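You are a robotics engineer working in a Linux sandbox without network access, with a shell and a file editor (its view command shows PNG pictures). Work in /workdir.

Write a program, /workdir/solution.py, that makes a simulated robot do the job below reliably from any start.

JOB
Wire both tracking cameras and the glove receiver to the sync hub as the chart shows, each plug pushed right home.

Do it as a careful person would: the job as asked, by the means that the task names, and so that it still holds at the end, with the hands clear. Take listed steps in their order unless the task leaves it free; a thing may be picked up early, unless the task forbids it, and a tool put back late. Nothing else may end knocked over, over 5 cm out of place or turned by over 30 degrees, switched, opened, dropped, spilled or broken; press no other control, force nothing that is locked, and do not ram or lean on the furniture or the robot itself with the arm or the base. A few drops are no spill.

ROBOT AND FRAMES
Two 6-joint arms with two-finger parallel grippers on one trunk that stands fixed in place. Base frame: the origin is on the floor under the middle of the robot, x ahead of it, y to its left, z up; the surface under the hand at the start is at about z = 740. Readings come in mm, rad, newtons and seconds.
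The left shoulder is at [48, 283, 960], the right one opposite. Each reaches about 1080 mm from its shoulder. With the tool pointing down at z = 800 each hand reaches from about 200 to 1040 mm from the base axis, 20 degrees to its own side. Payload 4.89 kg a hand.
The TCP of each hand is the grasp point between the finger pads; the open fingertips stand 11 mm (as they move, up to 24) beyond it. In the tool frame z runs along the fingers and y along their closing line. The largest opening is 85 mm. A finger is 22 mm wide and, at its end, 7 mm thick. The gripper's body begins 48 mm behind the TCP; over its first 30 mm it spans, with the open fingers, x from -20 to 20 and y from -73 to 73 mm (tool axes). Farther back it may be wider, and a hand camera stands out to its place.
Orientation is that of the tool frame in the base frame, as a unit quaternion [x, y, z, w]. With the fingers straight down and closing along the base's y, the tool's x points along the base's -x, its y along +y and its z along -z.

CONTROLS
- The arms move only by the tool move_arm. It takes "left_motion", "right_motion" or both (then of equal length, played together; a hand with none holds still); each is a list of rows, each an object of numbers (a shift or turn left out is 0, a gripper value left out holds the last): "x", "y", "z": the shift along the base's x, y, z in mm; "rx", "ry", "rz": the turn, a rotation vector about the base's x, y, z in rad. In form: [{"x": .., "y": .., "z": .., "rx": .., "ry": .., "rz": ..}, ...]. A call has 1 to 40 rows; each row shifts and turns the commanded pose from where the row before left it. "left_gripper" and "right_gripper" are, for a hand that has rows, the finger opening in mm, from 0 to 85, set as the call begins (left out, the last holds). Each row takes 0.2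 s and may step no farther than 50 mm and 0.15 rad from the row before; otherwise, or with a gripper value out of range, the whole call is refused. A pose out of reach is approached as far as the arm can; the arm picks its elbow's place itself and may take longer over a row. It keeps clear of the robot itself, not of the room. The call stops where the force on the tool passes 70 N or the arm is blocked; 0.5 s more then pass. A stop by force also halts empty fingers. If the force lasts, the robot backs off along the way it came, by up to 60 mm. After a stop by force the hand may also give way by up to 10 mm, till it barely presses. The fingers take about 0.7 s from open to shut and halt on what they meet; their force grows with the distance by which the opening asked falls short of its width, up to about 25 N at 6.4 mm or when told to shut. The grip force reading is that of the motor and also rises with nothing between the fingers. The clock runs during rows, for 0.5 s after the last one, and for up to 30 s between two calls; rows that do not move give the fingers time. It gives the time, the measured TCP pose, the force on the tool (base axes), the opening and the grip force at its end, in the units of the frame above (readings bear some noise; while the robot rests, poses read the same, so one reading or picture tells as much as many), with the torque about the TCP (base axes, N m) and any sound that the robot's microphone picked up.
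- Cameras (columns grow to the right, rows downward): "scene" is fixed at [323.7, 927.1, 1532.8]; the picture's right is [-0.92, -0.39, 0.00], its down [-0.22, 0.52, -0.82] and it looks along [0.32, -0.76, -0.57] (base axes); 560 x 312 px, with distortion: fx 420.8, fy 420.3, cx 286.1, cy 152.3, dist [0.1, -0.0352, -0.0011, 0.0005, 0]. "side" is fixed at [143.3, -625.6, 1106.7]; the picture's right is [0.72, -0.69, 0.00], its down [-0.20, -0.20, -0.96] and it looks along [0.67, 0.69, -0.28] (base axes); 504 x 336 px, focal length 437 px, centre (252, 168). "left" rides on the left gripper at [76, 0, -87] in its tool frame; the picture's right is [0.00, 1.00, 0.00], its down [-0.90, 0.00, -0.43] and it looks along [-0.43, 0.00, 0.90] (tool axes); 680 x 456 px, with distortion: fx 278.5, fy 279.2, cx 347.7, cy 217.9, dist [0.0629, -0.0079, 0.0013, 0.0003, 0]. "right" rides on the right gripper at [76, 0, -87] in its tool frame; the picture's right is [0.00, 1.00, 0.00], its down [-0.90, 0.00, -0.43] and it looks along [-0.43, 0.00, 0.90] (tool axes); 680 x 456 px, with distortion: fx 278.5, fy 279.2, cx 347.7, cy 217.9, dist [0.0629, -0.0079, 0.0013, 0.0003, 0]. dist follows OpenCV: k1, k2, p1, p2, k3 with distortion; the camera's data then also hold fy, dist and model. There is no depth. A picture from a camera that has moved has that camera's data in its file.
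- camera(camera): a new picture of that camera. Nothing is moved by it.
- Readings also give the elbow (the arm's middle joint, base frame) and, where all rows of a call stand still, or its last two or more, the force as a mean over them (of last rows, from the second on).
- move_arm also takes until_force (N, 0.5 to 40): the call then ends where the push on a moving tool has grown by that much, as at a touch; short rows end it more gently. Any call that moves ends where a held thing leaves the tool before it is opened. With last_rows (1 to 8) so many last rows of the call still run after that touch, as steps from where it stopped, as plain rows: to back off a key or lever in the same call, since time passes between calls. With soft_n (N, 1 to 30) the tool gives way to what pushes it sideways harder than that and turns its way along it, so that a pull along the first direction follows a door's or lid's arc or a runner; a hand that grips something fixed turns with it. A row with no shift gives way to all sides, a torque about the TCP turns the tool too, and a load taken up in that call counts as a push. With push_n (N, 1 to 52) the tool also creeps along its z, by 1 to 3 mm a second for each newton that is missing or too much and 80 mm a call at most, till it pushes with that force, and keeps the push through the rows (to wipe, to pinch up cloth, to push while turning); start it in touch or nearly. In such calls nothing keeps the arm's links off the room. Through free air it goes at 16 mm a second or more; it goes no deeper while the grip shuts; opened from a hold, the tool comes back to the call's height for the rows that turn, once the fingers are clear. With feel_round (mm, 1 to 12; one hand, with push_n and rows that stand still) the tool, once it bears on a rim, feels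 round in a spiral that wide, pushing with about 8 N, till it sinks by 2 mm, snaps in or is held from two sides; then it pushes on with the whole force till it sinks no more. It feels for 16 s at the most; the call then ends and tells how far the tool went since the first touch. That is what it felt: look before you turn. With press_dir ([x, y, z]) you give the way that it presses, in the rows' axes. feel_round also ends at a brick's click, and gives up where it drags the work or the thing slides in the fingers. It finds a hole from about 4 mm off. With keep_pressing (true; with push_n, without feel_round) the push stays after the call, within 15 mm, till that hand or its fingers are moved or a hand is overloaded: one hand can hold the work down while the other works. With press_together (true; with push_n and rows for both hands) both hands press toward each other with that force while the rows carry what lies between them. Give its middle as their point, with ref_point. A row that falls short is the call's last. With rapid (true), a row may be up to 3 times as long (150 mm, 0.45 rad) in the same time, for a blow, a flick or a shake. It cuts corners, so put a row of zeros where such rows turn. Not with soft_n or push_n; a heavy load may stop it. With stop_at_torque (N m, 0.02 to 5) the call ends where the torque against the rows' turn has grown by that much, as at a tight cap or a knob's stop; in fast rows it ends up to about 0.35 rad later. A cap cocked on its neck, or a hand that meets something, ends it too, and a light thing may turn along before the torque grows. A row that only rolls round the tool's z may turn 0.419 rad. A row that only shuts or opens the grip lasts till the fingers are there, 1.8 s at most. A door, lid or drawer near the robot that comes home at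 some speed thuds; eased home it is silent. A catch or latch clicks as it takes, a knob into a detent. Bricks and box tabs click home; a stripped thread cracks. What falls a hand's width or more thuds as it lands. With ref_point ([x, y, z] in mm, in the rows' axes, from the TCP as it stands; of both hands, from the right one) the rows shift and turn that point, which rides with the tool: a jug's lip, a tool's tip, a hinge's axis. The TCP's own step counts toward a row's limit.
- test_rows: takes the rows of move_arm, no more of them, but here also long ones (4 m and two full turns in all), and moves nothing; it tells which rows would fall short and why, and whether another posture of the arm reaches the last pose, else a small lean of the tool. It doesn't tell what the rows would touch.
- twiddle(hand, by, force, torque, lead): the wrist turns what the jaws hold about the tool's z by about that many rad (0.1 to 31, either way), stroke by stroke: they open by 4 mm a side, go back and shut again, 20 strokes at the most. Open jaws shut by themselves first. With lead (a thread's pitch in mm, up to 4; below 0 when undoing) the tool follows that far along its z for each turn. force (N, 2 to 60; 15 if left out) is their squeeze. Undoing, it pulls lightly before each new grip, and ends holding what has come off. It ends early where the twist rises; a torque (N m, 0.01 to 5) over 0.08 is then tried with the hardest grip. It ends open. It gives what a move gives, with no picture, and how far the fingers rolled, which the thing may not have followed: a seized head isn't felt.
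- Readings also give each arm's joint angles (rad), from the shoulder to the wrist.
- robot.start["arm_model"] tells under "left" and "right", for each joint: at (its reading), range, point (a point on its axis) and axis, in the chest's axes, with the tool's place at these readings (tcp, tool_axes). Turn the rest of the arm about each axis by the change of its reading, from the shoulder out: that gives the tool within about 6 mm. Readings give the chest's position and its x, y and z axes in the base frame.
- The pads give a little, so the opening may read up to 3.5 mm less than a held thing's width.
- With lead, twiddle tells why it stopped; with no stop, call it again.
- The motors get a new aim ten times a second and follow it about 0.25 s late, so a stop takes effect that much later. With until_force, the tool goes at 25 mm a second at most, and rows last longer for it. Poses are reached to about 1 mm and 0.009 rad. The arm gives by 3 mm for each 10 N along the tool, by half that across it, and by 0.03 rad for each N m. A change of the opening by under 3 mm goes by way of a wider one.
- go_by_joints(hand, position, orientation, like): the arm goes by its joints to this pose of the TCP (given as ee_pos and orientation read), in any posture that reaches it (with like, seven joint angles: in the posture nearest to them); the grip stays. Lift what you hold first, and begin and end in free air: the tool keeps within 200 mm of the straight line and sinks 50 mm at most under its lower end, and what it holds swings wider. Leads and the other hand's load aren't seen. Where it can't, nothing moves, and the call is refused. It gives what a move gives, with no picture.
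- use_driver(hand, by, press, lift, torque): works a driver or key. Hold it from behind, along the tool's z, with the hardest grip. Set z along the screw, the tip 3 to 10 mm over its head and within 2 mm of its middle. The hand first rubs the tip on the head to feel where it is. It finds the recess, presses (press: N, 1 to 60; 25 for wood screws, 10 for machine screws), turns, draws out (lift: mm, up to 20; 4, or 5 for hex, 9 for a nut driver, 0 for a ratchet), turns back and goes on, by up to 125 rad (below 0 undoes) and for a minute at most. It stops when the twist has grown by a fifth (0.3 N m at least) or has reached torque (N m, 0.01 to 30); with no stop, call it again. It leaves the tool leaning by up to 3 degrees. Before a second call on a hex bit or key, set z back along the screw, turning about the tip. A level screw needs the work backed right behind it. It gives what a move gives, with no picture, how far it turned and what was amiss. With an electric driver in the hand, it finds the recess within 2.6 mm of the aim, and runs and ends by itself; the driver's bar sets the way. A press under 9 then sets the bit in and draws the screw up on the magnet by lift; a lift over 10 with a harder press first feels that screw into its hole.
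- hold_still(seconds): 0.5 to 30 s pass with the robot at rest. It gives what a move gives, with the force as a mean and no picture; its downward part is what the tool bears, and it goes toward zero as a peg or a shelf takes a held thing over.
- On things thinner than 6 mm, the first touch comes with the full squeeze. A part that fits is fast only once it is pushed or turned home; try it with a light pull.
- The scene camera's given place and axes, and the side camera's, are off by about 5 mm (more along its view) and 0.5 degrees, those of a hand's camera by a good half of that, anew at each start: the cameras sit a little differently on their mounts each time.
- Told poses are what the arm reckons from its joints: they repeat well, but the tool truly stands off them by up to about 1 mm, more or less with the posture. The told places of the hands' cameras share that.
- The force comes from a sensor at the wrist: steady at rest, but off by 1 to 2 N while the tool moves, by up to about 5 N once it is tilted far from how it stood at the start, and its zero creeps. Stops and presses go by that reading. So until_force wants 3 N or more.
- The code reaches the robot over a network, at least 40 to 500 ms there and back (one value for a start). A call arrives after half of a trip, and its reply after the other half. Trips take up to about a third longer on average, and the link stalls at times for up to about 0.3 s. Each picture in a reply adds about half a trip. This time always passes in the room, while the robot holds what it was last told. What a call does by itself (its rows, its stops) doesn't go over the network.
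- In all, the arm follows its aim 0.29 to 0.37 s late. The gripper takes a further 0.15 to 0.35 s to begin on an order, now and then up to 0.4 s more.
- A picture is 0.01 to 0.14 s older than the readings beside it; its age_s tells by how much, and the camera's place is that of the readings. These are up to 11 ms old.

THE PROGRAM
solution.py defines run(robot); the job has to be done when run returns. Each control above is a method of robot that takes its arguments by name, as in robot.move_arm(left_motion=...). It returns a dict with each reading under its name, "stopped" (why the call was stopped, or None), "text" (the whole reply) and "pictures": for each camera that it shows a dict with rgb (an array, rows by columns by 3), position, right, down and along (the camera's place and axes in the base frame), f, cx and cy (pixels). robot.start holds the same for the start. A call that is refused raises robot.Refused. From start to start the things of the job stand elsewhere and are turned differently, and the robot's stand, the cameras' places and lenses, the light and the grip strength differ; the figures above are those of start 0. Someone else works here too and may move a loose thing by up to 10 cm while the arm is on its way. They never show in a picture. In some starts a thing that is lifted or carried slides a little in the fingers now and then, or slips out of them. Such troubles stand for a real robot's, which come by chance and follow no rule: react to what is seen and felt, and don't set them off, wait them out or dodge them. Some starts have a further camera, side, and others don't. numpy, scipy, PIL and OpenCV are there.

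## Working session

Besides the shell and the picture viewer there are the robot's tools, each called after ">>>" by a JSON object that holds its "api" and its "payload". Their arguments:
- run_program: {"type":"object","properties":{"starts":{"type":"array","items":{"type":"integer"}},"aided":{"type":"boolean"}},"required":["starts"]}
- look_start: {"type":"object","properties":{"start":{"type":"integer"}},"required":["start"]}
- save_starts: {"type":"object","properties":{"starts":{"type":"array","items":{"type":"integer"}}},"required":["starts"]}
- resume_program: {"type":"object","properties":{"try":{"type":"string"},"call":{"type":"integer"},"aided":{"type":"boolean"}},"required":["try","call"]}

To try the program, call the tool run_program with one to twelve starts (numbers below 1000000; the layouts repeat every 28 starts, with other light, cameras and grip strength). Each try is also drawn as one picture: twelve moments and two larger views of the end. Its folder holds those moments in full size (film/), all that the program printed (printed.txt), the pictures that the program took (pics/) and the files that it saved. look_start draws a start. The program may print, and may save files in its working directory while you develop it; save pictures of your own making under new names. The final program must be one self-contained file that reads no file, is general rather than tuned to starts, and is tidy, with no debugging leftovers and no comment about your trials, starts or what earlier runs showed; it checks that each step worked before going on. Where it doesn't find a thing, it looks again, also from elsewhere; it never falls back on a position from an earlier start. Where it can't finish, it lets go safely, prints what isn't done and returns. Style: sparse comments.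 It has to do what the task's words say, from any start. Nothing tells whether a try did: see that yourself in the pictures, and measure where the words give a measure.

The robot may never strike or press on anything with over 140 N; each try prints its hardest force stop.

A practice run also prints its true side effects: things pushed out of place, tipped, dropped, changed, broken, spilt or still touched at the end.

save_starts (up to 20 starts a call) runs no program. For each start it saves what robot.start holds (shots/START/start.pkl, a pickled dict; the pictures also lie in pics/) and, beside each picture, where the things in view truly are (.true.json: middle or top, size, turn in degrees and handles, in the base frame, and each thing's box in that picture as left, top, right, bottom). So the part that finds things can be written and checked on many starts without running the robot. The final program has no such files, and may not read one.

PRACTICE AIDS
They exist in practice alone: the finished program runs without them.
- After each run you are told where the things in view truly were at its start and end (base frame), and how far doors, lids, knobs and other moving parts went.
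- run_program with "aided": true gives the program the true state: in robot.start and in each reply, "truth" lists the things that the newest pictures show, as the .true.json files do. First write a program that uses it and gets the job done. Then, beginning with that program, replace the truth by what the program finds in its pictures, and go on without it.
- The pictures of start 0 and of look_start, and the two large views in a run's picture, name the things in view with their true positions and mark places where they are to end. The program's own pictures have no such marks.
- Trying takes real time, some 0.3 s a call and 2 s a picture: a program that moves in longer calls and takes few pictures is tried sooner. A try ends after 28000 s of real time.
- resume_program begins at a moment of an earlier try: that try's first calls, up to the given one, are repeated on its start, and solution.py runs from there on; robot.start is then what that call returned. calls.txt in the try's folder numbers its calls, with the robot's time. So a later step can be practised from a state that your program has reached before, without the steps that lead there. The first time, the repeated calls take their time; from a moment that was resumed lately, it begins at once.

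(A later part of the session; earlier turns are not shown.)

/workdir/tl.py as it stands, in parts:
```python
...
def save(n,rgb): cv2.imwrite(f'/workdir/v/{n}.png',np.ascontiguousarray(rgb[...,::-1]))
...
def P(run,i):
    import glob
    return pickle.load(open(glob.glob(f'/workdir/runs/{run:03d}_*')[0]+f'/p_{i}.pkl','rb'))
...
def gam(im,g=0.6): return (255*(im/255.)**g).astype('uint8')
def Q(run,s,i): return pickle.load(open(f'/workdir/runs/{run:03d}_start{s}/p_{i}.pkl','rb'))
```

View /workdir/v/a.png

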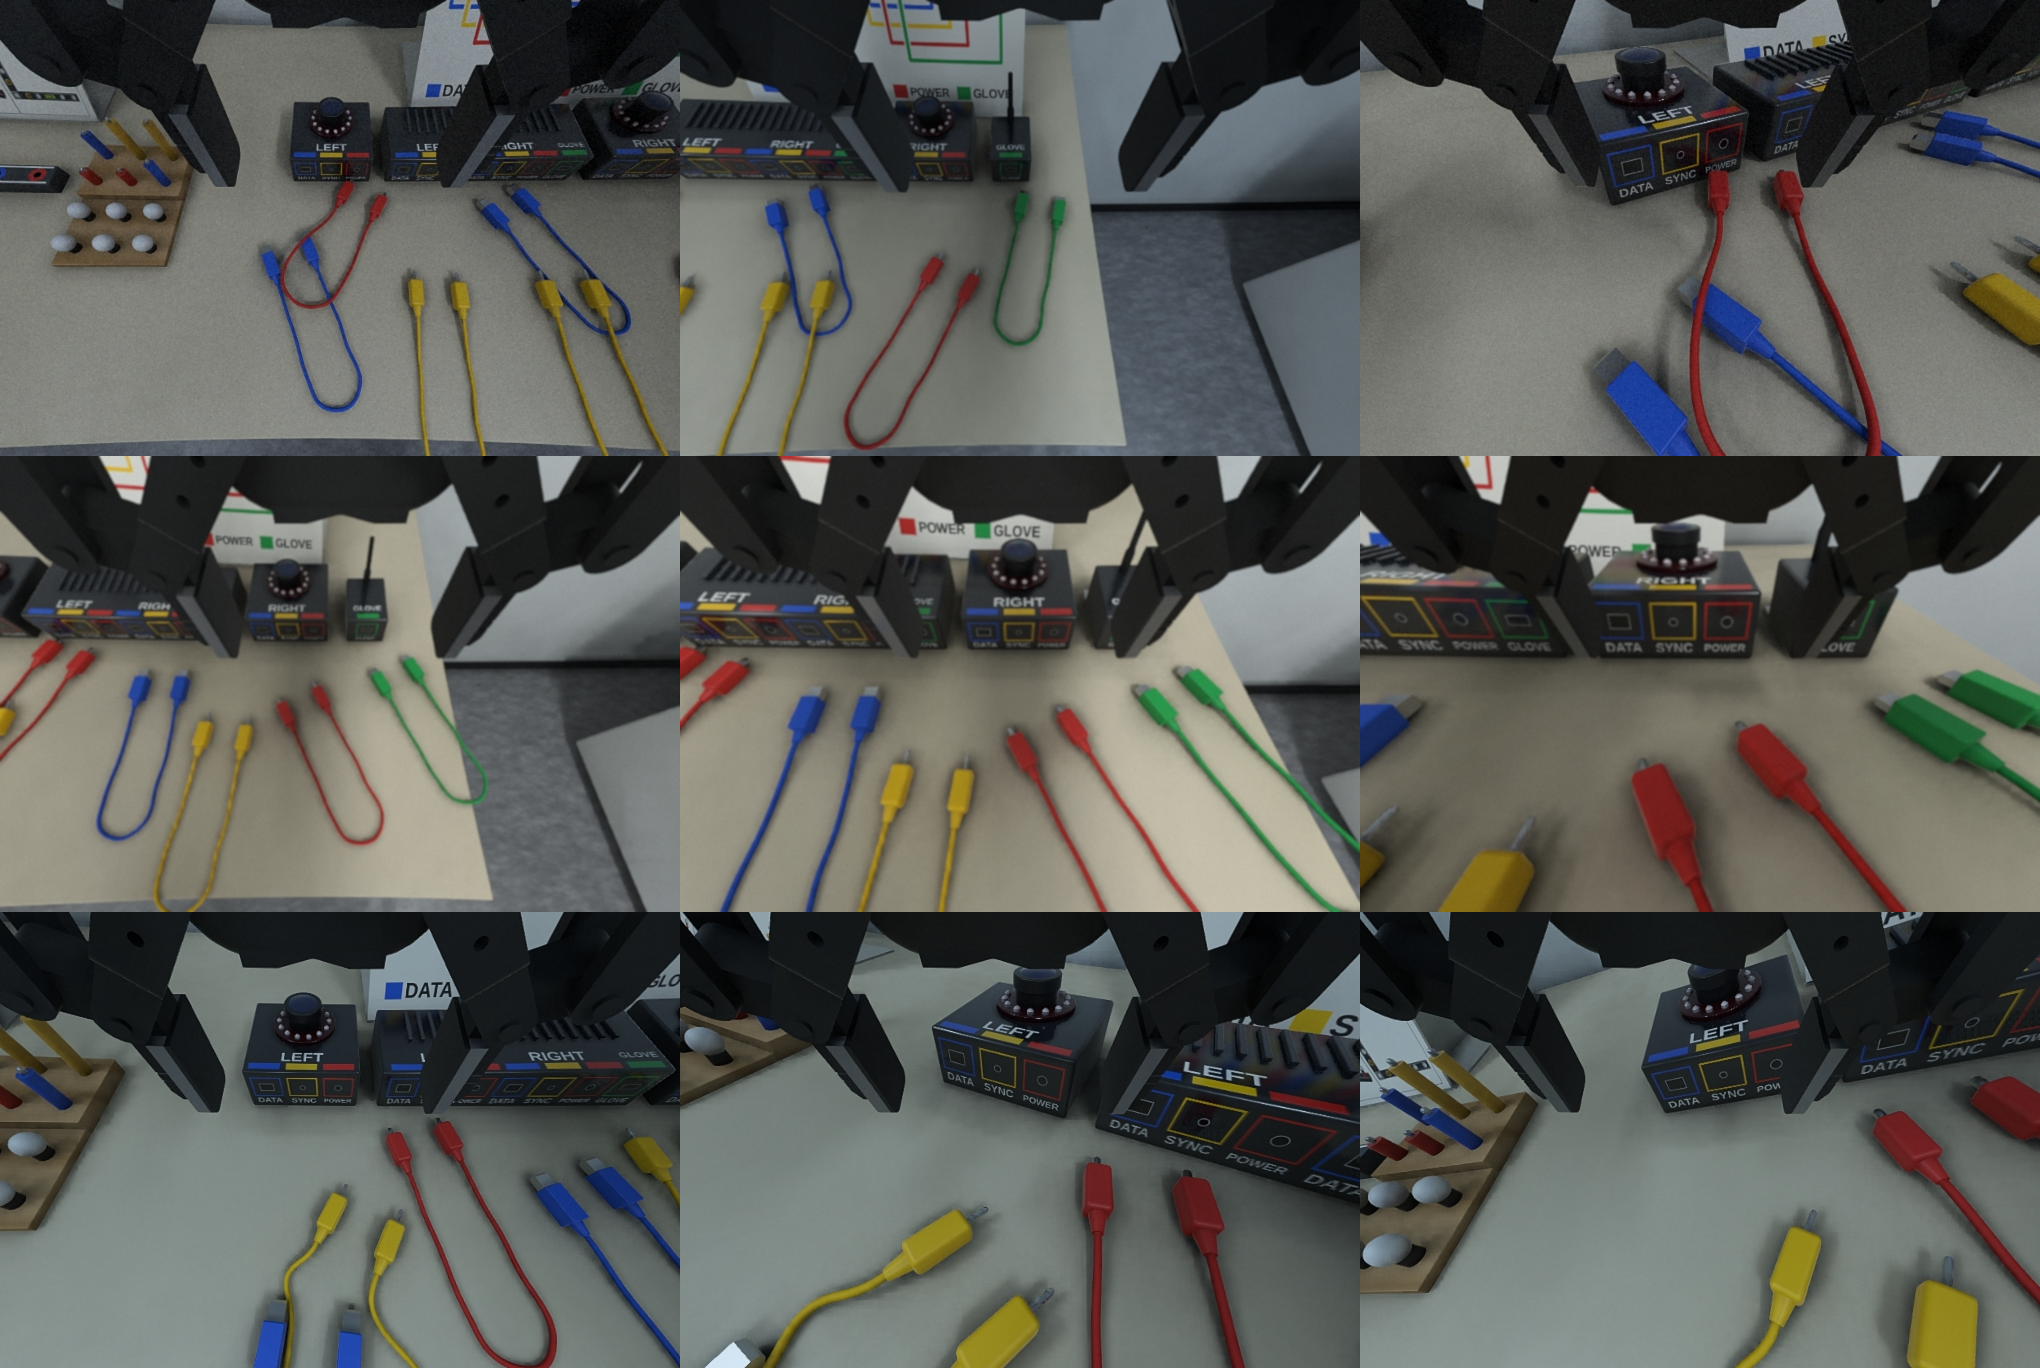

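```bash
cd /workdir; mkdir -p src; cat > src/a_view.py <<'E'
"""Wires two tracking cameras and a glove receiver to the sync hub."""
import cv2
import numpy as np
from scipy import ndimage
from scipy.optimize import least_squares
from scipy.spatial.transform import Rotation as Rot

TABLE = 740.0
BLUE, YELLOW, RED, GREEN = range(4)
COLOUR_NAMES = ("blue", "yellow", "red", "green")
HUES = np.radians([222.0, 50.0, 357.0, 143.0])
UP = np.array([0.0, 0.0, 1.0])


def unit(v):
    return v / (np.linalg.norm(v, axis=-1, keepdims=True) + 1e-12)


def wrap(a):
    return (a + np.pi) % (2 * np.pi) - np.pi


def turn(yaw=0.0, pitch=0.0, roll=0.0):
    """Axes whose x heads along yaw and rises by pitch."""
    return Rot.from_euler("ZYX", [yaw, -pitch, roll]).as_matrix()


def spin(vector):
    return Rot.from_rotvec(vector).as_matrix()


def sample(image, uv):
    return ndimage.map_coordinates(image, [uv[..., 1], uv[..., 0]], order=1, mode="nearest")


# ---------------------------------------------------------------- pictures

class Mount:
    """How a hand camera truly differs from its told data: shift, turn, focal scale."""
    SPREAD = np.array([3.0, 3.0, 4.0, 0.007, 0.007, 0.007, 0.006])

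    def __init__(self):
        self.error = np.zeros(7)


class View:
    """A hand camera's picture with its geometry and its pixels sorted by lead colour."""

    def __init__(self, picture, mount, opening):
        self.mount = mount
        self.told_at = np.array(picture["position"], float)
        u, _, vt = np.linalg.svd(np.array([picture[k] for k in ("right", "down", "along")], float).T)
        self.told_axes = u @ vt
        self.focal = np.array([picture["f"], picture.get("fy", picture["f"])])
        self.centre = np.array([picture["cx"], picture["cy"]])
        self.dist = np.array(picture.get("dist", np.zeros(5)), float)
        self.tool_axes = self.told_axes @ CAMERA_AXES.T
        self.tool_at = self.told_at - self.tool_axes @ CAMERA_AT
        self.size = np.array(picture["rgb"].shape[1::-1])
        self.free = self.clear_of_gripper(opening)
        self.sort_colours(np.asarray(picture["rgb"], np.float32))

    def camera(self, error=None):
        error = self.mount.error if error is None else error
        return self.told_at + self.told_axes @ error[:3], self.told_axes @ spin(error[3:6]), 1 + error[6]

    def project(self, points, error=None):
        at, axes, zoom = self.camera(error)
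        q = (np.asarray(points, float) - at) @ axes
        depth = np.maximum(q[..., 2], 1.0)
        x, y = q[..., 0] / depth, q[..., 1] / depth
        k1, k2, p1, p2, k3 = self.dist
        r2 = np.minimum(x * x + y * y, 4.0)
        gain = 1 + r2 * (k1 + r2 * (k2 + r2 * k3))
        xy = np.stack([x * gain + 2 * p1 * x * y + p2 * (r2 + 2 * x * x),
                       y * gain + p1 * (r2 + 2 * y * y) + 2 * p2 * x * y], -1)
        return xy * self.focal * zoom + self.centre

    def rays(self, uv):
        at, axes, zoom = self.camera()
        xy = (np.asarray(uv, float).reshape(-1, 1, 2) - self.centre) / (self.focal * zoom)
        xy = cv2.undistortPoints(xy, np.eye(3), self.dist).reshape(-1, 2)
        return at, unit(np.c_[xy, np.ones(len(xy))] @ axes.T)

    def pick(self, image, uv, outside=0):
        ij = np.rint(np.clip(uv, -9, 9999)).astype(int)
        inside = ((ij >= 0) & (ij < self.size)).all(-1)
        ij = np.clip(ij, 0, self.size - 1)
        return np.where(inside, image[ij[..., 1], ij[..., 0]], outside)

    def sees(self, uv):
        return self.pick(self.free, uv, False)

    def warp(self, image, uv):
        uv = np.clip(uv, -9, 9999).astype(np.float32)
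        return cv2.remap(image.astype(np.float32), uv[..., 0], uv[..., 1], cv2.INTER_LINEAR)

    def clear_of_gripper(self, opening):
        half, tip = opening / 2, fingertip(opening)
        mask = np.ones(self.size[::-1], np.uint8)
        for side in (-1, 1):
            pad = [(x, side * (half + y), z) for x in (-12, 12) for y, z in
                   ((-1, tip + 1), (9, tip + 1), (-1, tip - 38), (17, tip - 38))]
            links = [(x, side * y, z) for x in (-20, 20) for y, z in
                     ((half - 1, tip - 36), (half + 32, tip - 36), (72, -50), (6, -70), (72, -75))]
            palm = [(x, side * y, z) for x, y in ((38, 0), (30, 25), (0, 42)) for z in (-62, -80)]
            for part in (pad, links, palm):
                uv = self.project(self.tool_at + np.array(part, float) @ self.tool_axes.T)
                cv2.fillConvexPoly(mask, cv2.convexHull(np.rint(uv).astype(np.int32)), 0)
        return cv2.erode(mask, np.ones((3, 3), np.uint8), borderValue=0) > 0

    def sort_colours(self, rgb):
        """Balances the white on the table, then finds each pixel's share of each lead colour."""
        grid = np.stack(np.meshgrid(np.arange(5, self.size[0], 10), np.arange(5, self.size[1], 10)), -1)
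        probe = rgb[5::10, 5::10][self.sees(grid)]
        plain = probe[np.ptp(probe, axis=1) < 0.42 * probe.max(1)]
        plain = plain if len(plain) > 30 else probe
        plain = plain[plain.sum(1) >= np.median(plain.sum(1))]
        warmth = plain[:, 0] / (plain[:, 2] + 1)
        white = np.median(plain[warmth >= np.median(warmth)], axis=0)
        rgb = rgb / np.maximum(white, 10)
        self.light = rgb.mean(-1)
        a = rgb[..., 0] - (rgb[..., 1] + rgb[..., 2]) / 2
        b = (rgb[..., 1] - rgb[..., 2]) * np.float32(0.866)
        self.chroma = [a * np.float32(np.cos(h)) + b * np.float32(np.sin(h)) for h in HUES]
        a, b, top = (cv2.GaussianBlur(c, (0, 0), 0.7) for c in (a, b, rgb.max(-1)))
        off = np.abs(wrap(np.arctan2(b, a)[..., None] - HUES.astype(np.float32)))
        self.vivid = np.hypot(a, b) / (top + 0.08)
        coloured = (self.vivid > 0.3) & (off.min(-1) < 0.45)
        self.label = np.where(coloured, off.argmin(-1), -1).astype(np.int8)


CAMERA_AT = np.array([76.4, 0.0, -86.8])
CAMERA_AXES = np.array([[0.0, 1.0, 0.0], [-0.90283, 0.0, -0.43], [-0.43, 0.0, 0.90283]]).T


def fingertip(opening):
    """How far the fingertips stand beyond the TCP."""
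    return float(np.interp(opening, [0, 15, 30, 50, 70, 85], [24.2, 24.0, 23.0, 20.2, 15.7, 11.0]))
E
cat > src/b_devices.py <<'E'


# ---------------------------------------------------------------- devices

SOCKET_PITCH, SOCKET_HEIGHT, DEVICE_HEIGHT = 36.0, 28.0, 48.0
FRAME = np.array([14.2, 12.2])
STRIPE_BACK = 7.0
PORTS = {"left camera": (BLUE, YELLOW, RED),
         "hub": (BLUE, YELLOW, RED, BLUE, YELLOW, RED, GREEN),
         "right camera": (BLUE, YELLOW, RED),
         "glove receiver": (GREEN,)}
# The chart: each lead runs from a device's port to a hub port, both counted from the left.
CHART = [(("left camera", i), ("hub", i)) for i in range(3)]
CHART += [(("hub", 3 + i), ("right camera", i)) for i in range(3)]
CHART += [(("hub", 6), ("glove receiver", 0))]


def port_offset(name, index):
    return ((len(PORTS[name]) - 1) / 2 - index) * SOCKET_PITCH


def socket_pose(devices, port):
    """The middle of a socket's mouth, and axes whose x leads into it."""
    place = devices[port[0]]
    axes = turn(place[3])
    return place[:3] + axes[:, 1] * port_offset(*port), axes


def find_devices(views):
    """Rough face middles and headings, from the colour stripes on top of the dark cases."""
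    xs, ys = np.arange(700.0, 1060.0), np.arange(-650.0, 650.0)
    grid = np.stack(np.meshgrid(xs, ys, [TABLE + DEVICE_HEIGHT], indexing="ij"), -1)[:, :, 0]
    stripes = np.zeros((4,) + grid.shape[:2], np.float32)
    for view in views:
        uv = view.project(grid)
        dark = cv2.blur(view.warp((view.light < 0.62) & (view.label < 0), uv), (30, 3))
        case = np.minimum(np.roll(dark, 9, 0), np.maximum(np.roll(dark, -8, 0), np.roll(dark, -21, 0)))
        for colour in range(4):
            patch = cv2.blur(view.warp(view.label == colour, uv), (28, 5))
            stripes[colour] = np.maximum(stripes[colour], patch * np.minimum(1, 1.6 * case))
    stripes = [cv2.GaussianBlur(cv2.dilate(s, np.ones((3, 3))), (0, 0), 1.5) for s in stripes]

    def search(name, allowed):
        best = (0.0, None)
        for yaw in sorted(np.arange(-0.24, 0.25, 0.02), key=abs):
            score = 0
            for i, colour in enumerate(PORTS[name]):
                shift = np.rint(-turn(yaw)[:2, 1] * port_offset(name, i)).astype(int)
                score = score + np.roll(stripes[colour], shift, (0, 1)) / len(PORTS[name])
            score = score * allowed
            at = np.unravel_index(score.argmax(), score.shape)
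            if score[at] > best[0]:
                face = grid[at] - turn(yaw)[:, 0] * STRIPE_BACK
                best = (score[at], np.array([face[0], face[1], TABLE + SOCKET_HEIGHT, yaw]))
        return best[1] if best[0] > 0.45 else None

    hub = search("hub", 1)
    if hub is None:
        return {}
    back, left = np.moveaxis((grid - hub[:3]) @ turn(hub[3])[:, :2], -1, 0)
    row = np.abs(back) < 55
    found = {"hub": hub,
             "left camera": search("left camera", row & (left > 170) & (left < 380)),
             "right camera": search("right camera", row & (left < -170) & (left > -380)),
             "glove receiver": search("glove receiver", row & (left < -150) & (left > -480))}
    return {name: place for name, place in found.items() if place is not None}


def frame_points():
    """Points along a socket's painted frame, with the direction across the line at each."""
    points, across = [], []
    for side in (-1, 1):
        for s in np.linspace(-0.8, 0.8, 7):
            points += [(0, side * FRAME[0], s * FRAME[1]), (0, s * FRAME[0], side * FRAME[1])]
            across += [(0, 1, 0), (0, 0, 1)]
    return np.array(points), np.array(across, float)


def measure_frames(view, name, place, reach):
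    """Where the frames' lines truly run in a picture: device points, pixels, normals, weights."""
    points, across = frame_points()
    axes, eye = turn(place[3]), view.camera()[0]
    steps = np.arange(-reach - 4, reach + 4.01, 0.25)
    found = []
    for i, colour in enumerate(PORTS[name]):
        local = points + [0, port_offset(name, i), 0]
        world = place[:3] + local @ axes.T
        sight = world.mean(0) - eye
        if np.linalg.norm(sight) > 340 or unit(sight) @ axes[:, 0] < 0.4:
            continue
        uv = view.project(world)
        along = view.project(world + np.cross(across, [1, 0, 0]) @ axes.T) - uv
        normal = unit(along[:, ::-1] * [1, -1])
        line = uv[:, None] + steps[:, None] * normal[:, None]
        profile = np.mean([sample(view.chroma[colour], line + s * along[:, None])
                           for s in (-1.4, -0.7, 0, 0.7, 1.4)], 0)
        ridge = ndimage.gaussian_filter1d(profile, 4) - ndimage.gaussian_filter1d(profile, 10)
        peak = np.where(np.abs(steps) <= reach, ridge, -1).argmax(1)
        lo, top, hi = (ridge[np.arange(len(uv)), peak + k] for k in (-1, 0, 1))
        shift = steps[peak] + 0.125 * (hi - lo) / np.maximum(2 * top - lo - hi, 1e-9)
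        seen = uv + shift[:, None] * normal
        good = (top > 0.012) & (top >= lo) & (top >= hi)
        good &= view.sees(seen + 4 * normal) & view.sees(seen - 4 * normal)
        if good.sum() >= 4:
            good &= top > 0.35 * np.median(top[good])
            found.append((local[good], seen[good], normal[good], np.clip(top[good] / 0.05, 0.3, 1)))
    return [np.concatenate(part) for part in zip(*found)]


def frame_misses(view, marks, place, error=None):
    local, seen, normal, weight = marks
    uv = view.project(place[:3] + local @ turn(place[3]).T, error)
    return ((uv - seen) * normal).sum(1) * weight


def calibrate(views, mount, rough):
    """Fits one hand camera's mount and the devices' places to the frames in its pictures."""
    names = list(rough)
    start = np.array([rough[n] for n in names])
    places = start.copy()
    for reach in (9, 7, 4, 2.5, 2):
        marks = [(v, k, measure_frames(v, n, places[k], reach)) for v in views for k, n in enumerate(names)]
        marks = [m for m in marks if m[2]]
        if not marks:
            return {}

        def misses(x):
            trial = x[7:].reshape(-1, 4)
            return np.concatenate([frame_misses(v, m, trial[k], x[:7]) for v, k, m in marks]
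                                  + [0.3 * x[:7] / Mount.SPREAD, (0.3 * (trial - start) / [8, 8, 0.6, 0.1]).ravel()])

        fit = least_squares(misses, np.r_[mount.error, places.ravel()], loss="soft_l1", f_scale=0.1 * reach,
                            x_scale=np.r_[Mount.SPREAD, np.tile([3, 3, 3, 0.03], len(names))], max_nfev=12)
        mount.error, places = fit.x[:7], fit.x[7:].reshape(-1, 4)
    hits = [sum((np.abs(frame_misses(v, m, places[k])) < 0.6).sum() for v, j, m in marks if j == k)
            for k in range(len(names))]
    return {n: places[k] for k, n in enumerate(names) if hits[k] >= 45}
E
cat > build.sh <<'E'
cd /workdir; cat src/[a-z]_*.py > lib.py
E
sh build.sh; cat > t1.py <<'E'
from tl import *
from lib import *
import time
np.set_printoptions(precision=3,suppress=True,linewidth=200)
for s in (0,4,8,19):
    M={h:Mount() for h in 'LR'}
    t=time.time()
    V={h:[View(Q(4,s,h+str(i)),M[h],85) for i in range(9)] for h in 'LR'}
    t1=time.time()
    r=find_devices(V['L'][:3]+V['R'][:3]); print(s,r,t1-t,time.time()-t1)
    for h in 'LR':
        t=time.time()
        d=calibrate(V[h],M[h],r); print(h,M[h].error[:3],M[h].error[3:]*1000,d,round(time.time()-t,1))
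        print('   ',[ (lambda e:(len(e),round(float(np.median(np.abs(e))*1.48),2)))(np.concatenate([[0]]+[frame_misses(v,m,d[n]) for n in d for m in [measure_frames(v,n,d[n],2)] if m])) for v in V[h]])
E
python3 t1.py
```

```text
0 {'hub': array([901., -15., 768.,  -0.]), 'left camera': array([902., 194., 768.,  -0.]), 'right camera': array([ 902., -225.,  768.,   -0.]), 'glove receiver': array([ 902., -337.,  768.,   -0.])} 1.033541202545166 0.3287036418914795
L [ 0.447  1.566 -0.276] [ 3.842  0.231 -2.637 -4.278] {'hub': array([900.359, -15.285, 769.863,  -0.001]), 'left camera': array([900.3  , 194.436, 770.005,   0.002])} 0.5
    [(1, 0.0), (99, 0.15), (44, 0.28), (45, 0.19), (105, 0.19), (113, 0.22), (33, 0.3), (154, 0.23), (18, 0.11)]
R [ 1.588 -0.565  2.093] [-4.603 -4.368  2.526  0.955] {'hub': array([899.668, -15.103, 769.545,  -0.   ]), 'right camera': array([ 899.665, -225.035,  769.603,   -0.   ]), 'glove receiver': array([ 899.721, -336.914,  769.446,   -0.008])} 0.9
    [(1, 0.0), (145, 0.21), (91, 0.27), (102, 0.16), (141, 0.26), (164, 0.24), (95, 0.24), (88, 0.17), (136, 0.27)]
4 {'hub': array([893.,  41., 768.,  -0.]), 'left camera': array([895., 249., 768.,  -0.]), 'right camera': array([ 906., -173.,  768.,   -0.]), 'glove receiver': array([ 905., -285.,  768.,   -0.])} 0.9525909423828125 0.26817941665649414
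L [-3.795  3.118 -0.168] [-4.955  0.285 -6.57   5.897] {'hub': array([899.483,  35.864, 768.808,  -0.   ]), 'left camera': array([899.476, 245.753, 768.716,   0.001])} 0.8
    [(1, 0.0), (112, 0.18), (41, 0.17), (85, 0.13), (141, 0.3), (166, 0.29), (79, 0.22), (134, 0.29), (62, 0.12)]
R [-0.499 -5.063 -7.318] [-4.293 -4.039 -2.454  0.876] {'right camera': array([ 900.243, -175.336,  770.277,    0.001]), 'glove receiver': array([ 900.214, -287.306,  770.256,   -0.004])} 0.9
    [(1, 0.0), (85, 0.12), (72, 0.17), (96, 0.2), (78, 0.16), (98, 0.16), (82, 0.15), (49, 0.17), (26, 0.1)]
8 {'hub': array([904.,  37., 768.,  -0.]), 'left camera': array([904., 247., 768.,  -0.]), 'right camera': array([ 894., -177.,  768.,   -0.]), 'glove receiver': array([ 895., -288.,  768.,   -0.])} 0.8550994396209717 0.25998520851135254
L [-1.312 -0.62  -2.417] [ 1.686 -1.032  0.362  1.084] {'hub': array([899.939,  35.153, 769.897,   0.001]), 'left camera': array([899.854, 245.002, 769.972,  -0.001])} 0.8
    [(1, 0.0), (110, 0.21), (33, 0.26), (85, 0.16), (134, 0.2), (162, 0.29), (74, 0.18), (122, 0.35), (57, 0.16)]
R [ 1.721  3.318 -3.766] [-6.056  2.25  -2.695  1.319] {'hub': array([899.055,  35.648, 770.843,  -0.   ]), 'right camera': array([ 899.32 , -174.421,  770.628,   -0.001]), 'glove receiver': array([ 899.073, -286.418,  770.749,    0.003])} 0.8
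    [(1, 0.0), (115, 0.15), (76, 0.19), (93, 0.2), (147, 0.22), (159, 0.3), (79, 0.19), (69, 0.16), (166, 0.25)]
19 {'hub': array([903.,  80., 768.,  -0.]), 'left camera': array([904., 292., 768.,  -0.]), 'right camera': array([ 905., -123.,  768.,   -0.]), 'glove receiver': array([ 905., -239.,  768.,   -0.])} 0.9097611904144287 0.271470308303833
L [ 3.051 -1.848  0.466] [-2.445  0.159 -6.056  3.711] {'hub': array([899.625,  84.776, 769.557,  -0.   ]), 'left camera': array([899.534, 294.608, 769.737,  -0.001])} 0.8
    [(1, 0.0), (120, 0.18), (69, 0.23), (98, 0.16), (121, 0.38), (170, 0.43), (85, 0.18), (118, 0.36), (85, 0.16)]
R [2.523 2.035 6.891] [-1.05  -2.782  1.474 -3.039] {'hub': array([900.824,  84.866, 772.048,   0.002]), 'right camera': array([ 901.081, -125.111,  771.972,    0.001]), 'glove receiver': array([ 901.214, -237.1  ,  771.858,   -0.003])} 1.0
    [(1, 0.0), (132, 0.17), (65, 0.22), (57, 0.16), (98, 0.31), (113, 0.2), (46, 0.22), (54, 0.1), (115, 0.17)]
```

```bash
cd /workdir; sed -i 's/36.0, 28.0, 48.0/36.0, 30.0, 50.0/' src/b_devices.py; sh build.sh; cat > t2.py <<'E'
from tl import *
from lib import *
import lib,time
np.set_printoptions(precision=3,suppress=True,linewidth=200)
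Y={0:-15,4:35,8:35,19:85}
for s in (0,4,8,19):
    for h in 'LR':
        M=Mount(); V=[View(Q(4,s,h+str(i)),M,85) for i in range(9)]
        r={n:np.array([900,Y[s]+o,770,0.]) for n,o in zip(PORTS,(210,0,-210,-322))}
        d=calibrate(V,M,r)
        marks=[(v,n,measure_frames(v,n,d[n],2)) for v in V for n in d]; marks=[m for m in marks if m[2]]
        c0,f0,d0=V[0].centre.copy(),V[0].focal.copy(),V[0].dist.copy()
        for extra in (0,1):
          def res(x):
            out=[]
            for v,n,(l,se,no,w) in marks:
                v.centre=c0+extra*x[12:14]; v.focal=f0*[1,1+extra*x[14]]; v.dist=d0+extra*np.array([x[15],0,0,0,0])
                off=np.round((l[:,1]-port_offset(n,0))/36)*36+port_offset(n,0)
                l=l.copy(); l[:,1]=off+(l[:,1]-off)*x[10]/FRAME[0]; l[:,2]*=x[11]/FRAME[1]
                out.append(frame_misses(v,(l,se,no,w),r[n]+np.r_[x[7:10],0],x[:7]))
            return np.concatenate(out+[0.1*x[:7]/Mount.SPREAD,x[12:]*1e-3])
          f=least_squares(res,np.r_[M.error,0,0,0,FRAME,0,0,0,0],loss='soft_l1',f_scale=.2,x_scale='jac')
          print(s,h,f.x[:3],f.x[3:7]*1000,f.x[7:10],f.x[10:12],f.x[12:] if extra else '',np.median(np.abs(f.fun)).round(3)*1.48)
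E
python3 t2.py
```

```text
0 L [ 0.61   1.405 -1.338] [ 3.218 -0.457 -2.516  0.928] [ 0.328 -0.494 -0.061] [14.359 12.317]  0.18648
0 L [0.042 1.612 0.427] [ 5.475 -0.13  -2.38  -7.725] [ 0.353 -0.266 -0.262] [14.361 12.272] [-1.042 -0.408  0.003 -0.001] 0.12727999999999998
0 R [ 1.601 -0.234  1.743] [-3.512 -4.399  2.451  0.533] [-0.382 -0.011 -0.141] [14.334 12.325]  0.13616
0 R [ 1.401 -0.237  1.492] [-2.637 -4.495  2.489  1.218] [-0.368 -0.016 -0.131] [14.334 12.328] [-0.309 -0.25  -0.     0.001] 0.13912
4 L [-3.723  3.053 -0.193] [-4.702  0.448 -6.315  5.059] [-0.614  0.864 -1.282] [14.349 12.315]  0.1406
4 L [-4.004  3.192 -0.229] [-0.544  0.285 -6.301  3.461] [-0.519  0.738 -1.179] [14.352 12.316] [-0.281 -1.116 -0.001  0.001] 0.11988
4 R [-0.316 -4.884 -7.337] [-3.209 -4.442 -1.944 -0.375] [ 0.183 -0.283  0.315] [14.352 12.301]  0.13616
4 R [-0.541 -5.13  -7.676] [-5.771 -4.248 -2.075  2.082] [ 0.181 -0.412  0.164] [14.353 12.27 ] [-0.072  0.219  0.004  0.001] 0.12432
8 L [-1.361 -0.682 -3.039] [ 1.61  -0.924  0.295  3.208] [-0.151  0.007 -0.032] [14.349 12.321]  0.17464
8 L [-1.557 -0.457 -2.073] [ 4.988 -1.136  0.537 -1.637] [-0.125  0.094 -0.047] [14.351 12.286] [-0.463 -0.82   0.001 -0.001] 0.15539999999999998
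8 R [ 1.912  3.934 -2.993] [-3.72   1.422 -2.652 -5.037] [-0.799  0.676  0.976] [14.366 12.307]  0.185
8 R [ 0.72   3.669 -3.905] [-4.59   1.515 -2.804 -0.159] [-0.829  0.312  0.849] [14.367 12.247] [-1.139 -0.398  0.006  0.001] 0.148
19 L [ 2.922 -1.914  0.225] [-1.872  0.424 -6.312  3.738] [-0.543 -0.38  -0.414] [14.353 12.357]  0.16724
19 L [ 2.734 -1.874  0.643] [-5.69  -1.001 -5.903  2.936] [-0.566 -0.334 -0.455] [14.357 12.344] [-0.774  1.025  0.002  0.001] 0.148
19 R [2.55  2.059 6.873] [-0.721 -3.291  1.59  -3.452] [ 1.059 -0.165  1.968] [14.341 12.294]  0.15539999999999998
19 R [2.395 2.101 6.676] [ 2.659 -3.378  1.662 -3.69 ] [ 1.113 -0.18   2.008] [14.342 12.283] [-0.233 -1.025  0.     0.   ] 0.15392
```

```bash
cd /workdir; python3 - <<'E'
import re
s=open('src/a_view.py').read()
s=s.replace('shift, turn, focal scale."""','shift, turn, focal scale, centre."""').replace("0.007, 0.007, 0.007, 0.006])","0.005, 0.005, 0.005, 0.005, 0.8, 0.8])").replace("self.error = np.zeros(7)","self.error = np.zeros(9)")
s=s.replace("""        return self.told_at + self.told_axes @ error[:3], self.told_axes @ spin(error[3:6]), 1 + error[6]
""","""        return (self.told_at + self.told_axes @ error[:3], self.told_axes @ spin(error[3:6]),
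                self.focal * (1 + error[6]), self.centre + error[7:])
""").replace("at, axes, zoom = self.camera","at, axes, focal, centre = self.camera").replace("xy * self.focal * zoom + self.centre","xy * focal + centre").replace("- self.centre) / (self.focal * zoom)","- centre) / focal")
open('src/a_view.py','w').write(s)
s=open('src/b_devices.py').read()
s=s.replace("[14.2, 12.2]","[14.35, 12.31]").replace("x[7:]","x[9:]").replace("x[:7]","x[:9]").replace("[8, 8, 0.6, 0.1]","[8, 8, 0.5, 0.1]")
open('src/b_devices.py','w').write(s)
E
sh build.sh; cat > t3.py <<'E'
from tl import *
from lib import *
np.set_printoptions(precision=3,suppress=True,linewidth=200)
Y={0:-15,4:35,8:35,19:85}
ims=[];cal={}
for s in (0,4,8,19):
    for h in 'LR':
        M=Mount(); V=[View(Q(4,s,h+str(i)),M,85) for i in range(9)]
        r={n:np.array([900,Y[s]+o,770,0.]) for n,o in zip(PORTS,(210,0,-210,-322))}
        d=calibrate(V,M,r); cal[s,h]=(M.error,d); print(s,h,d['hub'])
        v=V[2]; rgb=Q(4,s,h+'2')['rgb']
        for sg in(-1,1):
            Z,Yy=np.meshgrid(np.arange(-35,20,.125),sg*46+np.arange(-14,14,.125),indexing='ij')
            im=gam(v.warp(rgb,v.project(v.tool_at+np.dstack([Z*0+11,Yy,Z])@v.tool_axes.T)).astype('uint8'),.5)
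            for yy in(-3.5,3.5): im[::6,int((yy+14)*8)]=(255,0,0)
            for zz in(11,-26.5): im[int((zz+35)*8),::6]=(255,0,0)
            ims.append(im)
pickle.dump(cal,open('cal4.pkl','wb'))
v=View(Q(4,19,'R2'),M,85); a=Q(4,19,'R2')['rgb'].copy(); a[~v.free,0]+=60
M.error=cal[0,'R'][0]; p=P(3,5); v=View(p,M,20); b=p['rgb'].copy(); b[~v.free,0]+=60
g=grid(ims,8); lo=np.zeros((456,g.shape[1],3),'uint8'); lo[:,:1360]=np.hstack([a,b])
save('a',np.vstack([g,lo]))
E
python3 t3.py
```

```text
0 L [900.257 -15.494 769.963  -0.   ]
0 R [899.713 -15.068 769.817  -0.001]
4 L [899.332  35.777 769.089   0.   ]
4 R [900.022  34.695 770.46   -0.001]
8 L [899.833  35.045 770.121   0.001]
8 R [899.188  35.629 771.125  -0.001]
19 L [899.414  84.62  769.738  -0.001]
19 R [900.833  84.941 772.063   0.001]
```

View /workdir/v/a.png

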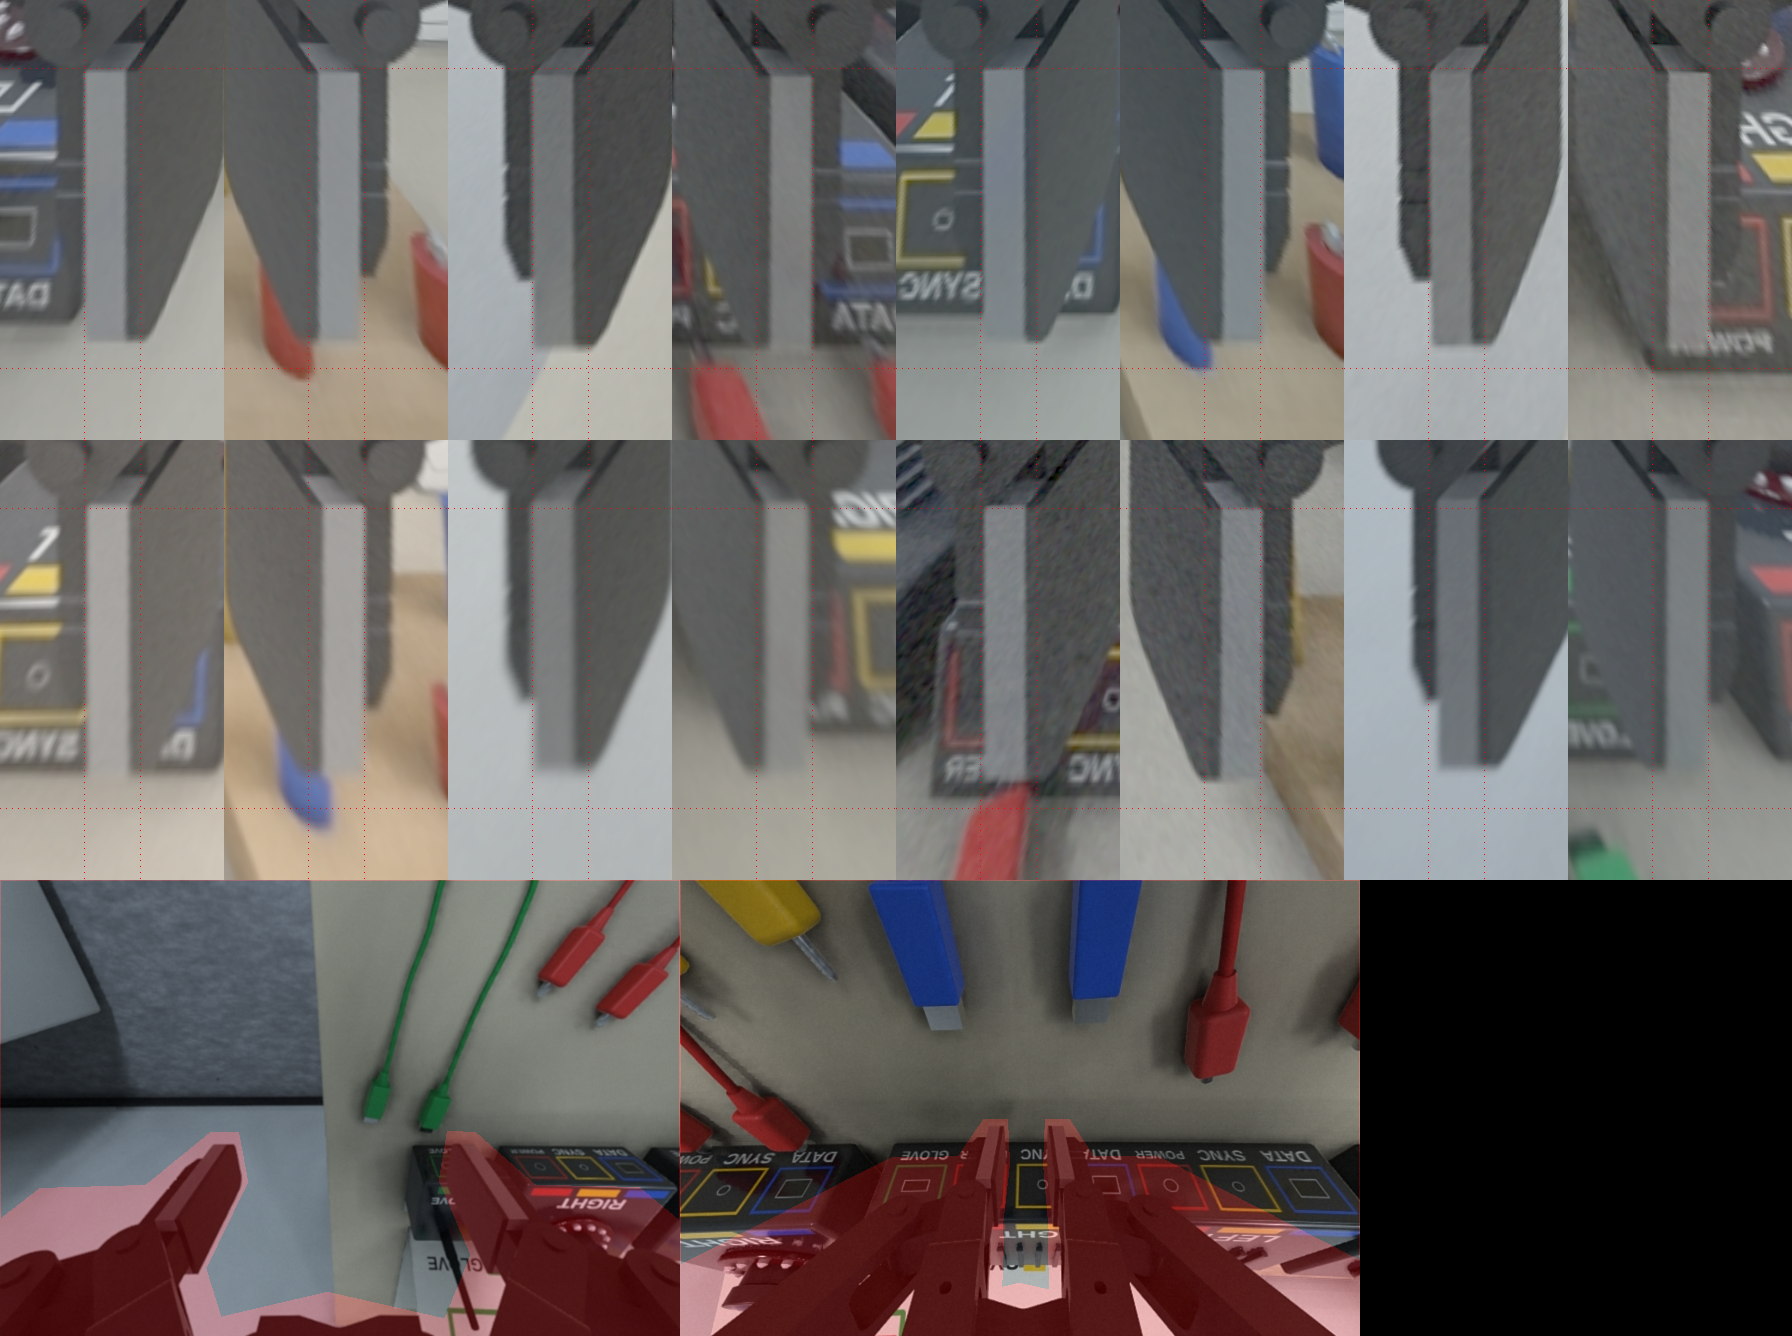

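```bash
cd /workdir; cat > src/c_plugs.py <<'E'


# ---------------------------------------------------------------- plugs

BODY = np.array([15.0, 7.5, 7.5])
ROUNDING = (0.8, 2.5, 2.5, 0.8)
BOOT_LENGTH, BOOT_RADII = 12.0, (5.0, 3.2)
TIP_LENGTH = (12.0, 14.0, 9.5, 8.0)
CABLE_RADIUS = 2.0


def plug_parts(colour):
    """Corner points of the body and of the boot, about the body's middle, the tip along +x."""
    r = ROUNDING[colour]
    octant = unit(np.array([(i, j, 3 - i - j) for i in range(4) for j in range(4 - i)], float))
    signs = np.array([(x, y, z) for x in (-1, 1) for y in (-1, 1) for z in (-1, 1)])
    body = (signs[:, None] * (BODY - r + r * octant)).reshape(-1, 3)
    a = np.linspace(0, 2 * np.pi, 20, endpoint=False)
    boot = np.vstack([np.c_[np.full(20, -BODY[0] - back), radius * np.cos(a), radius * np.sin(a)]
                      for back, radius in zip((0, BOOT_LENGTH), BOOT_RADII)])
    return body, boot


class Plug:
    def __init__(self, colour, at, axes):
        self.colour, self.at, self.axes = colour, np.array(at, float), np.array(axes, float)
        self.support = 0.0

    def world(self, local):
        return self.at + np.asarray(local, float) @ self.axes.T

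    def moved(self, change):
        return Plug(self.colour, self.world(change[:3]), self.axes @ spin(change[3:6]))

    @property
    def tip(self):
        return self.world([BODY[0] + TIP_LENGTH[self.colour], 0, 0])

    @property
    def tail(self):
        return self.world([-BODY[0] - BOOT_LENGTH, 0, 0])

    @property
    def yaw(self):
        return np.arctan2(self.axes[1, 0], self.axes[0, 0])

    def outline(self, view, spacing=2.5):
        """Points of the plug on its outline in a picture, their pixels and outward normals."""
        hulls, parts = [], []
        for corners in plug_parts(self.colour):
            uv = view.project(self.world(corners))
            order = cv2.convexHull(uv.astype(np.float32), returnPoints=False)[:, 0]
            order = np.r_[order, order[0]]
            edges = np.diff(uv[order], axis=0)
            run = np.r_[0, np.cumsum(np.linalg.norm(edges, axis=1))]
            s = np.arange(0.5, run[-1], max(spacing, run[-1] / 90))
            k = np.searchsorted(run, s, "right") - 1
            t = ((s - run[k]) / (run[k + 1] - run[k]))[:, None]
            normals = unit(edges[:, ::-1] * [1, -1])
            hulls.append((uv[order[:-1]], normals))
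            parts.append((corners[order[k]] * (1 - t) + corners[order[k + 1]] * t, normals[k]))
        out = []
        for (local, normal), (corner, facing) in zip(parts, hulls[::-1]):
            uv = view.project(self.world(local))
            keep = ((uv[:, None] - corner) * facing).sum(-1).max(1) > 1.5
            keep &= local[:, 0] > 0.5 - BODY[0] - BOOT_LENGTH
            out.append((local[keep], uv[keep], normal[keep]))
        return [np.concatenate(part) for part in zip(*out)]

    def edges(self, view, reach):
        """The colour's edges near the outline: plug points, pixels, normals, and how many were sought."""
        local, uv, normal = self.outline(view)
        shown = view.sees(uv)
        local, uv, normal = local[shown], uv[shown], normal[shown]
        if not len(uv):
            return local, uv, normal, 0
        steps = np.arange(-reach - 3, reach + 3.01, 0.5)
        line = uv[:, None] + steps[:, None] * normal[:, None]
        along = normal[:, None, ::-1] * [1, -1]
        profile = np.mean([sample(view.chroma[self.colour], line + s * along) for s in (-1, 0, 1)], 0)
        fall = -ndimage.gaussian_filter1d(profile, 1.6, order=1)
        inner, outer = (view.pick(view.label, line + s * normal[:, None], -1) for s in (-2, 3))
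        merit = fall * (inner == self.colour) * (outer < 0) * (np.abs(steps) <= reach) / (1 + (steps / reach) ** 2)
        peak = np.clip(merit.argmax(1), 1, len(steps) - 2)
        lo, top, hi = (fall[np.arange(len(uv)), peak + k] for k in (-1, 0, 1))
        good = (merit.max(1) > 0) & (top > 0.012) & (top >= lo) & (top >= hi)
        shift = steps[peak] + 0.25 * (hi - lo) / np.maximum(2 * top - lo - hi, 1e-9)
        return local[good], (uv + shift[:, None] * normal)[good], normal[good], len(uv)


def fit_plug(prior, views, spread, reaches=(6, 4, 3, 2, 2), start=None):
    """Moves a plug, within spread (its own axes: mm, rad) of the prior, onto its outlines."""
    spread = np.asarray(spread, float)
    change = np.zeros(6) if start is None else np.array(start, float)
    support = 0.0
    for reach in reaches:
        plug = prior.moved(change)
        edges = [(view,) + plug.edges(view, reach) for view in views]
        if sum(len(e[1]) for e in edges) < 8:
            return plug

        def misses(x):
            trial = prior.moved(x)
            return np.concatenate([((v.project(trial.world(p)) - uv) * n).sum(1) for v, p, uv, n, _ in edges])

        miss = misses(change)
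        slope = np.array([(misses(change + 1e-3 * d) - miss) * 1e3 for d in np.diag(spread)]).T
        step = np.zeros(6)
        for scale in (0.5, 0.3, 0.2, 0.2):
            weight = 1.5 / (1 + ((miss + slope @ step) / (scale * reach)) ** 2)
            step = -np.linalg.solve(slope.T * weight @ slope + np.eye(6), slope.T * weight @ miss + change / spread)
        change = change + step * spread
        support = (np.abs(miss + slope @ step) < 0.9).sum() / sum(e[4] for e in edges)
    plug = prior.moved(change)
    plug.support = support
    return plug
E
sh build.sh; cat > t4.py <<'E'
from tl import *
from lib import *
import lib
np.set_printoptions(precision=2,suppress=True,linewidth=200)
cal=pickle.load(open('cal4.pkl','rb'))
data={c:[] for c in range(4)}
for s in (0,4,8,19):
    T=[t for t in json.load(open(f'shots/{s}/pics/000_scene.true.json'))['things'] if 'plug' in t['name']]
    if s==0: T+=[dict(name='green plug',centre=[730,-322,747],yaw=-105),dict(name='green plug',centre=[717,-372,747],yaw=-105)]
    if s==8: T+=[dict(name='green plug',centre=[820,-308,747],yaw=-65),dict(name='green plug',centre=[843,-356,747],yaw=-65)]
    if s==19: T+=[dict(name='green plug',centre=[858,-255,747],yaw=-98),dict(name='green plug',centre=[850,-306,747],yaw=-98)]
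    for h in 'LR':
        M=Mount(); M.error=cal[s,h][0]; V=[View(Q(4,s,h+str(i)),M,85) for i in range(1,9)]
        for t in T:
            c=COLOUR_NAMES.index(t['name'].split()[0])
            p=Plug(c,t['centre'],turn(np.radians(t['yaw']+90)))
            W=[v for v in V if v.sees(v.project([p.tip,p.tail])).all() and np.linalg.norm(v.camera()[0]-p.at)<300]
            if len(W)<3: continue
            q=fit_plug(p,W,[5,5,3,.1,.1,.2],(10,6,4,3,2,2))
            if s in(0,19) or c==3: print(s,h,t['name'],len(W),(q.at-p.at)@p.axes,np.degrees(Rot.from_matrix(p.axes.T@q.axes).as_rotvec()),round(q.support,2))
            if q.support>.5: data[c].append((q,W))
for c in range(4):
    x=np.array([15,7.5,7.5,lib.ROUNDING[c],5,3.2])
    for it in range(4):
        lib.BODY[:]=x[:3]; lib.ROUNDING=[x[3]]*4; lib.BOOT_RADII=x[4:]
        H=np.eye(7)*1e-3;g=np.zeros(7); data[c]=[(fit_plug(q,W,[5,5,3,.1,.1,.2],(3,2)),W) for q,W in data[c]]
        for q,W in data[c]:
            E=[(v,)+q.edges(v,2.5) for v in W]
            def deform(p,d):
                body=p[:,0]>-x[0]-1e-6; core=np.clip(p,-(x[:3]-x[3]),x[:3]-x[3]); n=(p-core)/x[3]
                pb=core*(x[:3]+d[:3]-x[3]-d[3])/(x[:3]-x[3])+n*(x[3]+d[3])
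                t=(-x[0]-p[:,0])/12; k=1+(d[4]*(1-t)+d[5]*t)/(x[4]*(1-t)+x[5]*t)
                return np.where(body[:,None],pb,np.c_[p[:,0]-d[0],p[:,1:]*k[:,None]])
            def mis(y):
                tr=q.moved(y[:6]); return np.concatenate([((v.project(tr.world(deform(p,y[6:])))-uv)*n).sum(1)+y[12] for v,p,uv,n,_ in E])
            m=mis(np.zeros(13)); J=np.array([(mis(d*1e-4)-m)*1e4 for d in np.eye(13)]).T; w=1/(1+(m/.5)**2)
            A=J.T*w@J; b=J.T*w@m; K=A[6:,:6]@np.linalg.inv(A[:6,:6]); H+=A[6:,6:]-K@A[:6,6:]; g+=b[6:]-K@b[:6]
        d=-np.linalg.solve(H,g); x=x+d[:6]; x[3]=max(x[3],.2)
    print(COLOUR_NAMES[c],len(data[c]),x,'bias',d[6],'support',np.mean([q.support for q,W in data[c]]))
    lib.ROUNDING=(0.8,2.5,2.5,.8)
E
python3 t4.py
```

```text
0 L blue plug 6 [ 0.92 -0.65  0.1 ] [ 1.28  0.04 -0.35] 0.52
0 L blue plug 5 [ 0.25 -0.02 -0.7 ] [ 1.02  1.02 -0.1 ] 0.47
0 L yellow plug 5 [ 0.13 -0.38 -0.03] [3.36 0.73 0.39] 0.49
0 L yellow plug 6 [-0.02 -0.24 -0.07] [-0.21  0.42  0.37] 0.46
0 R blue plug 4 [-0.65  0.37  0.18] [ 0.17  0.44 -0.1 ] 0.6
0 R yellow plug 4 [-1.54  0.18  0.38] [-2.23 -0.31  0.01] 0.59
0 R yellow plug 7 [-1.37 -0.    0.28] [-2.32  0.76 -0.46] 0.4
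8 R green plug 6 [6.29 0.59 0.82] [-2.06  0.56  0.58] 0.39
8 R green plug 4 [6.62 1.45 0.6 ] [-6.19  1.82 -0.09] 0.44
19 L blue plug 5 [-1.34 -0.29  0.68] [-2.48 -0.15 -0.92] 0.51
19 L blue plug 7 [-2.55 -0.17  0.37] [ 0.18  0.93 -0.46] 0.3
19 L yellow plug 3 [-1.83 -1.02 -0.03] [-4.88  1.1  -0.48] 0.6
19 L red plug 5 [ 1.23 -0.43  0.34] [-0.83 -0.14 -0.02] 0.61
19 L red plug 6 [ 0.75 -1.16  0.4 ] [2.61 0.11 0.09] 0.55
19 R green plug 7 [-1.76  2.55  2.49] [ 1.19 -0.43 -4.36] 0.44
19 R green plug 5 [-4.53  2.25  2.15] [ 0.94 -0.67 -4.25] 0.4
blue 4 [15.98  7.6   7.67  1.47  5.07  2.79] bias -0.17566930142432058 support 0.6226370409547075
yellow 4 [15.77  7.47  7.39  2.79  4.99  2.76] bias -0.05231452019805758 support 0.73303415466169
red 3 [16.02  7.53  7.63  3.2   5.    2.78] bias -0.12624069428823156 support 0.7017147952126203
green 0 [15.   7.5  7.5  0.8  5.   3.2] bias -0.0 support nan
numpy/_core/fromnumeric.py:3860: RuntimeWarning: Mean of empty slice.
  return _methods._mean(a, axis=axis, dtype=dtype,
numpy/_core/_methods.py:144: RuntimeWarning: invalid value encountered in scalar divide
  ret = ret.dtype.type(ret / rcount)
```

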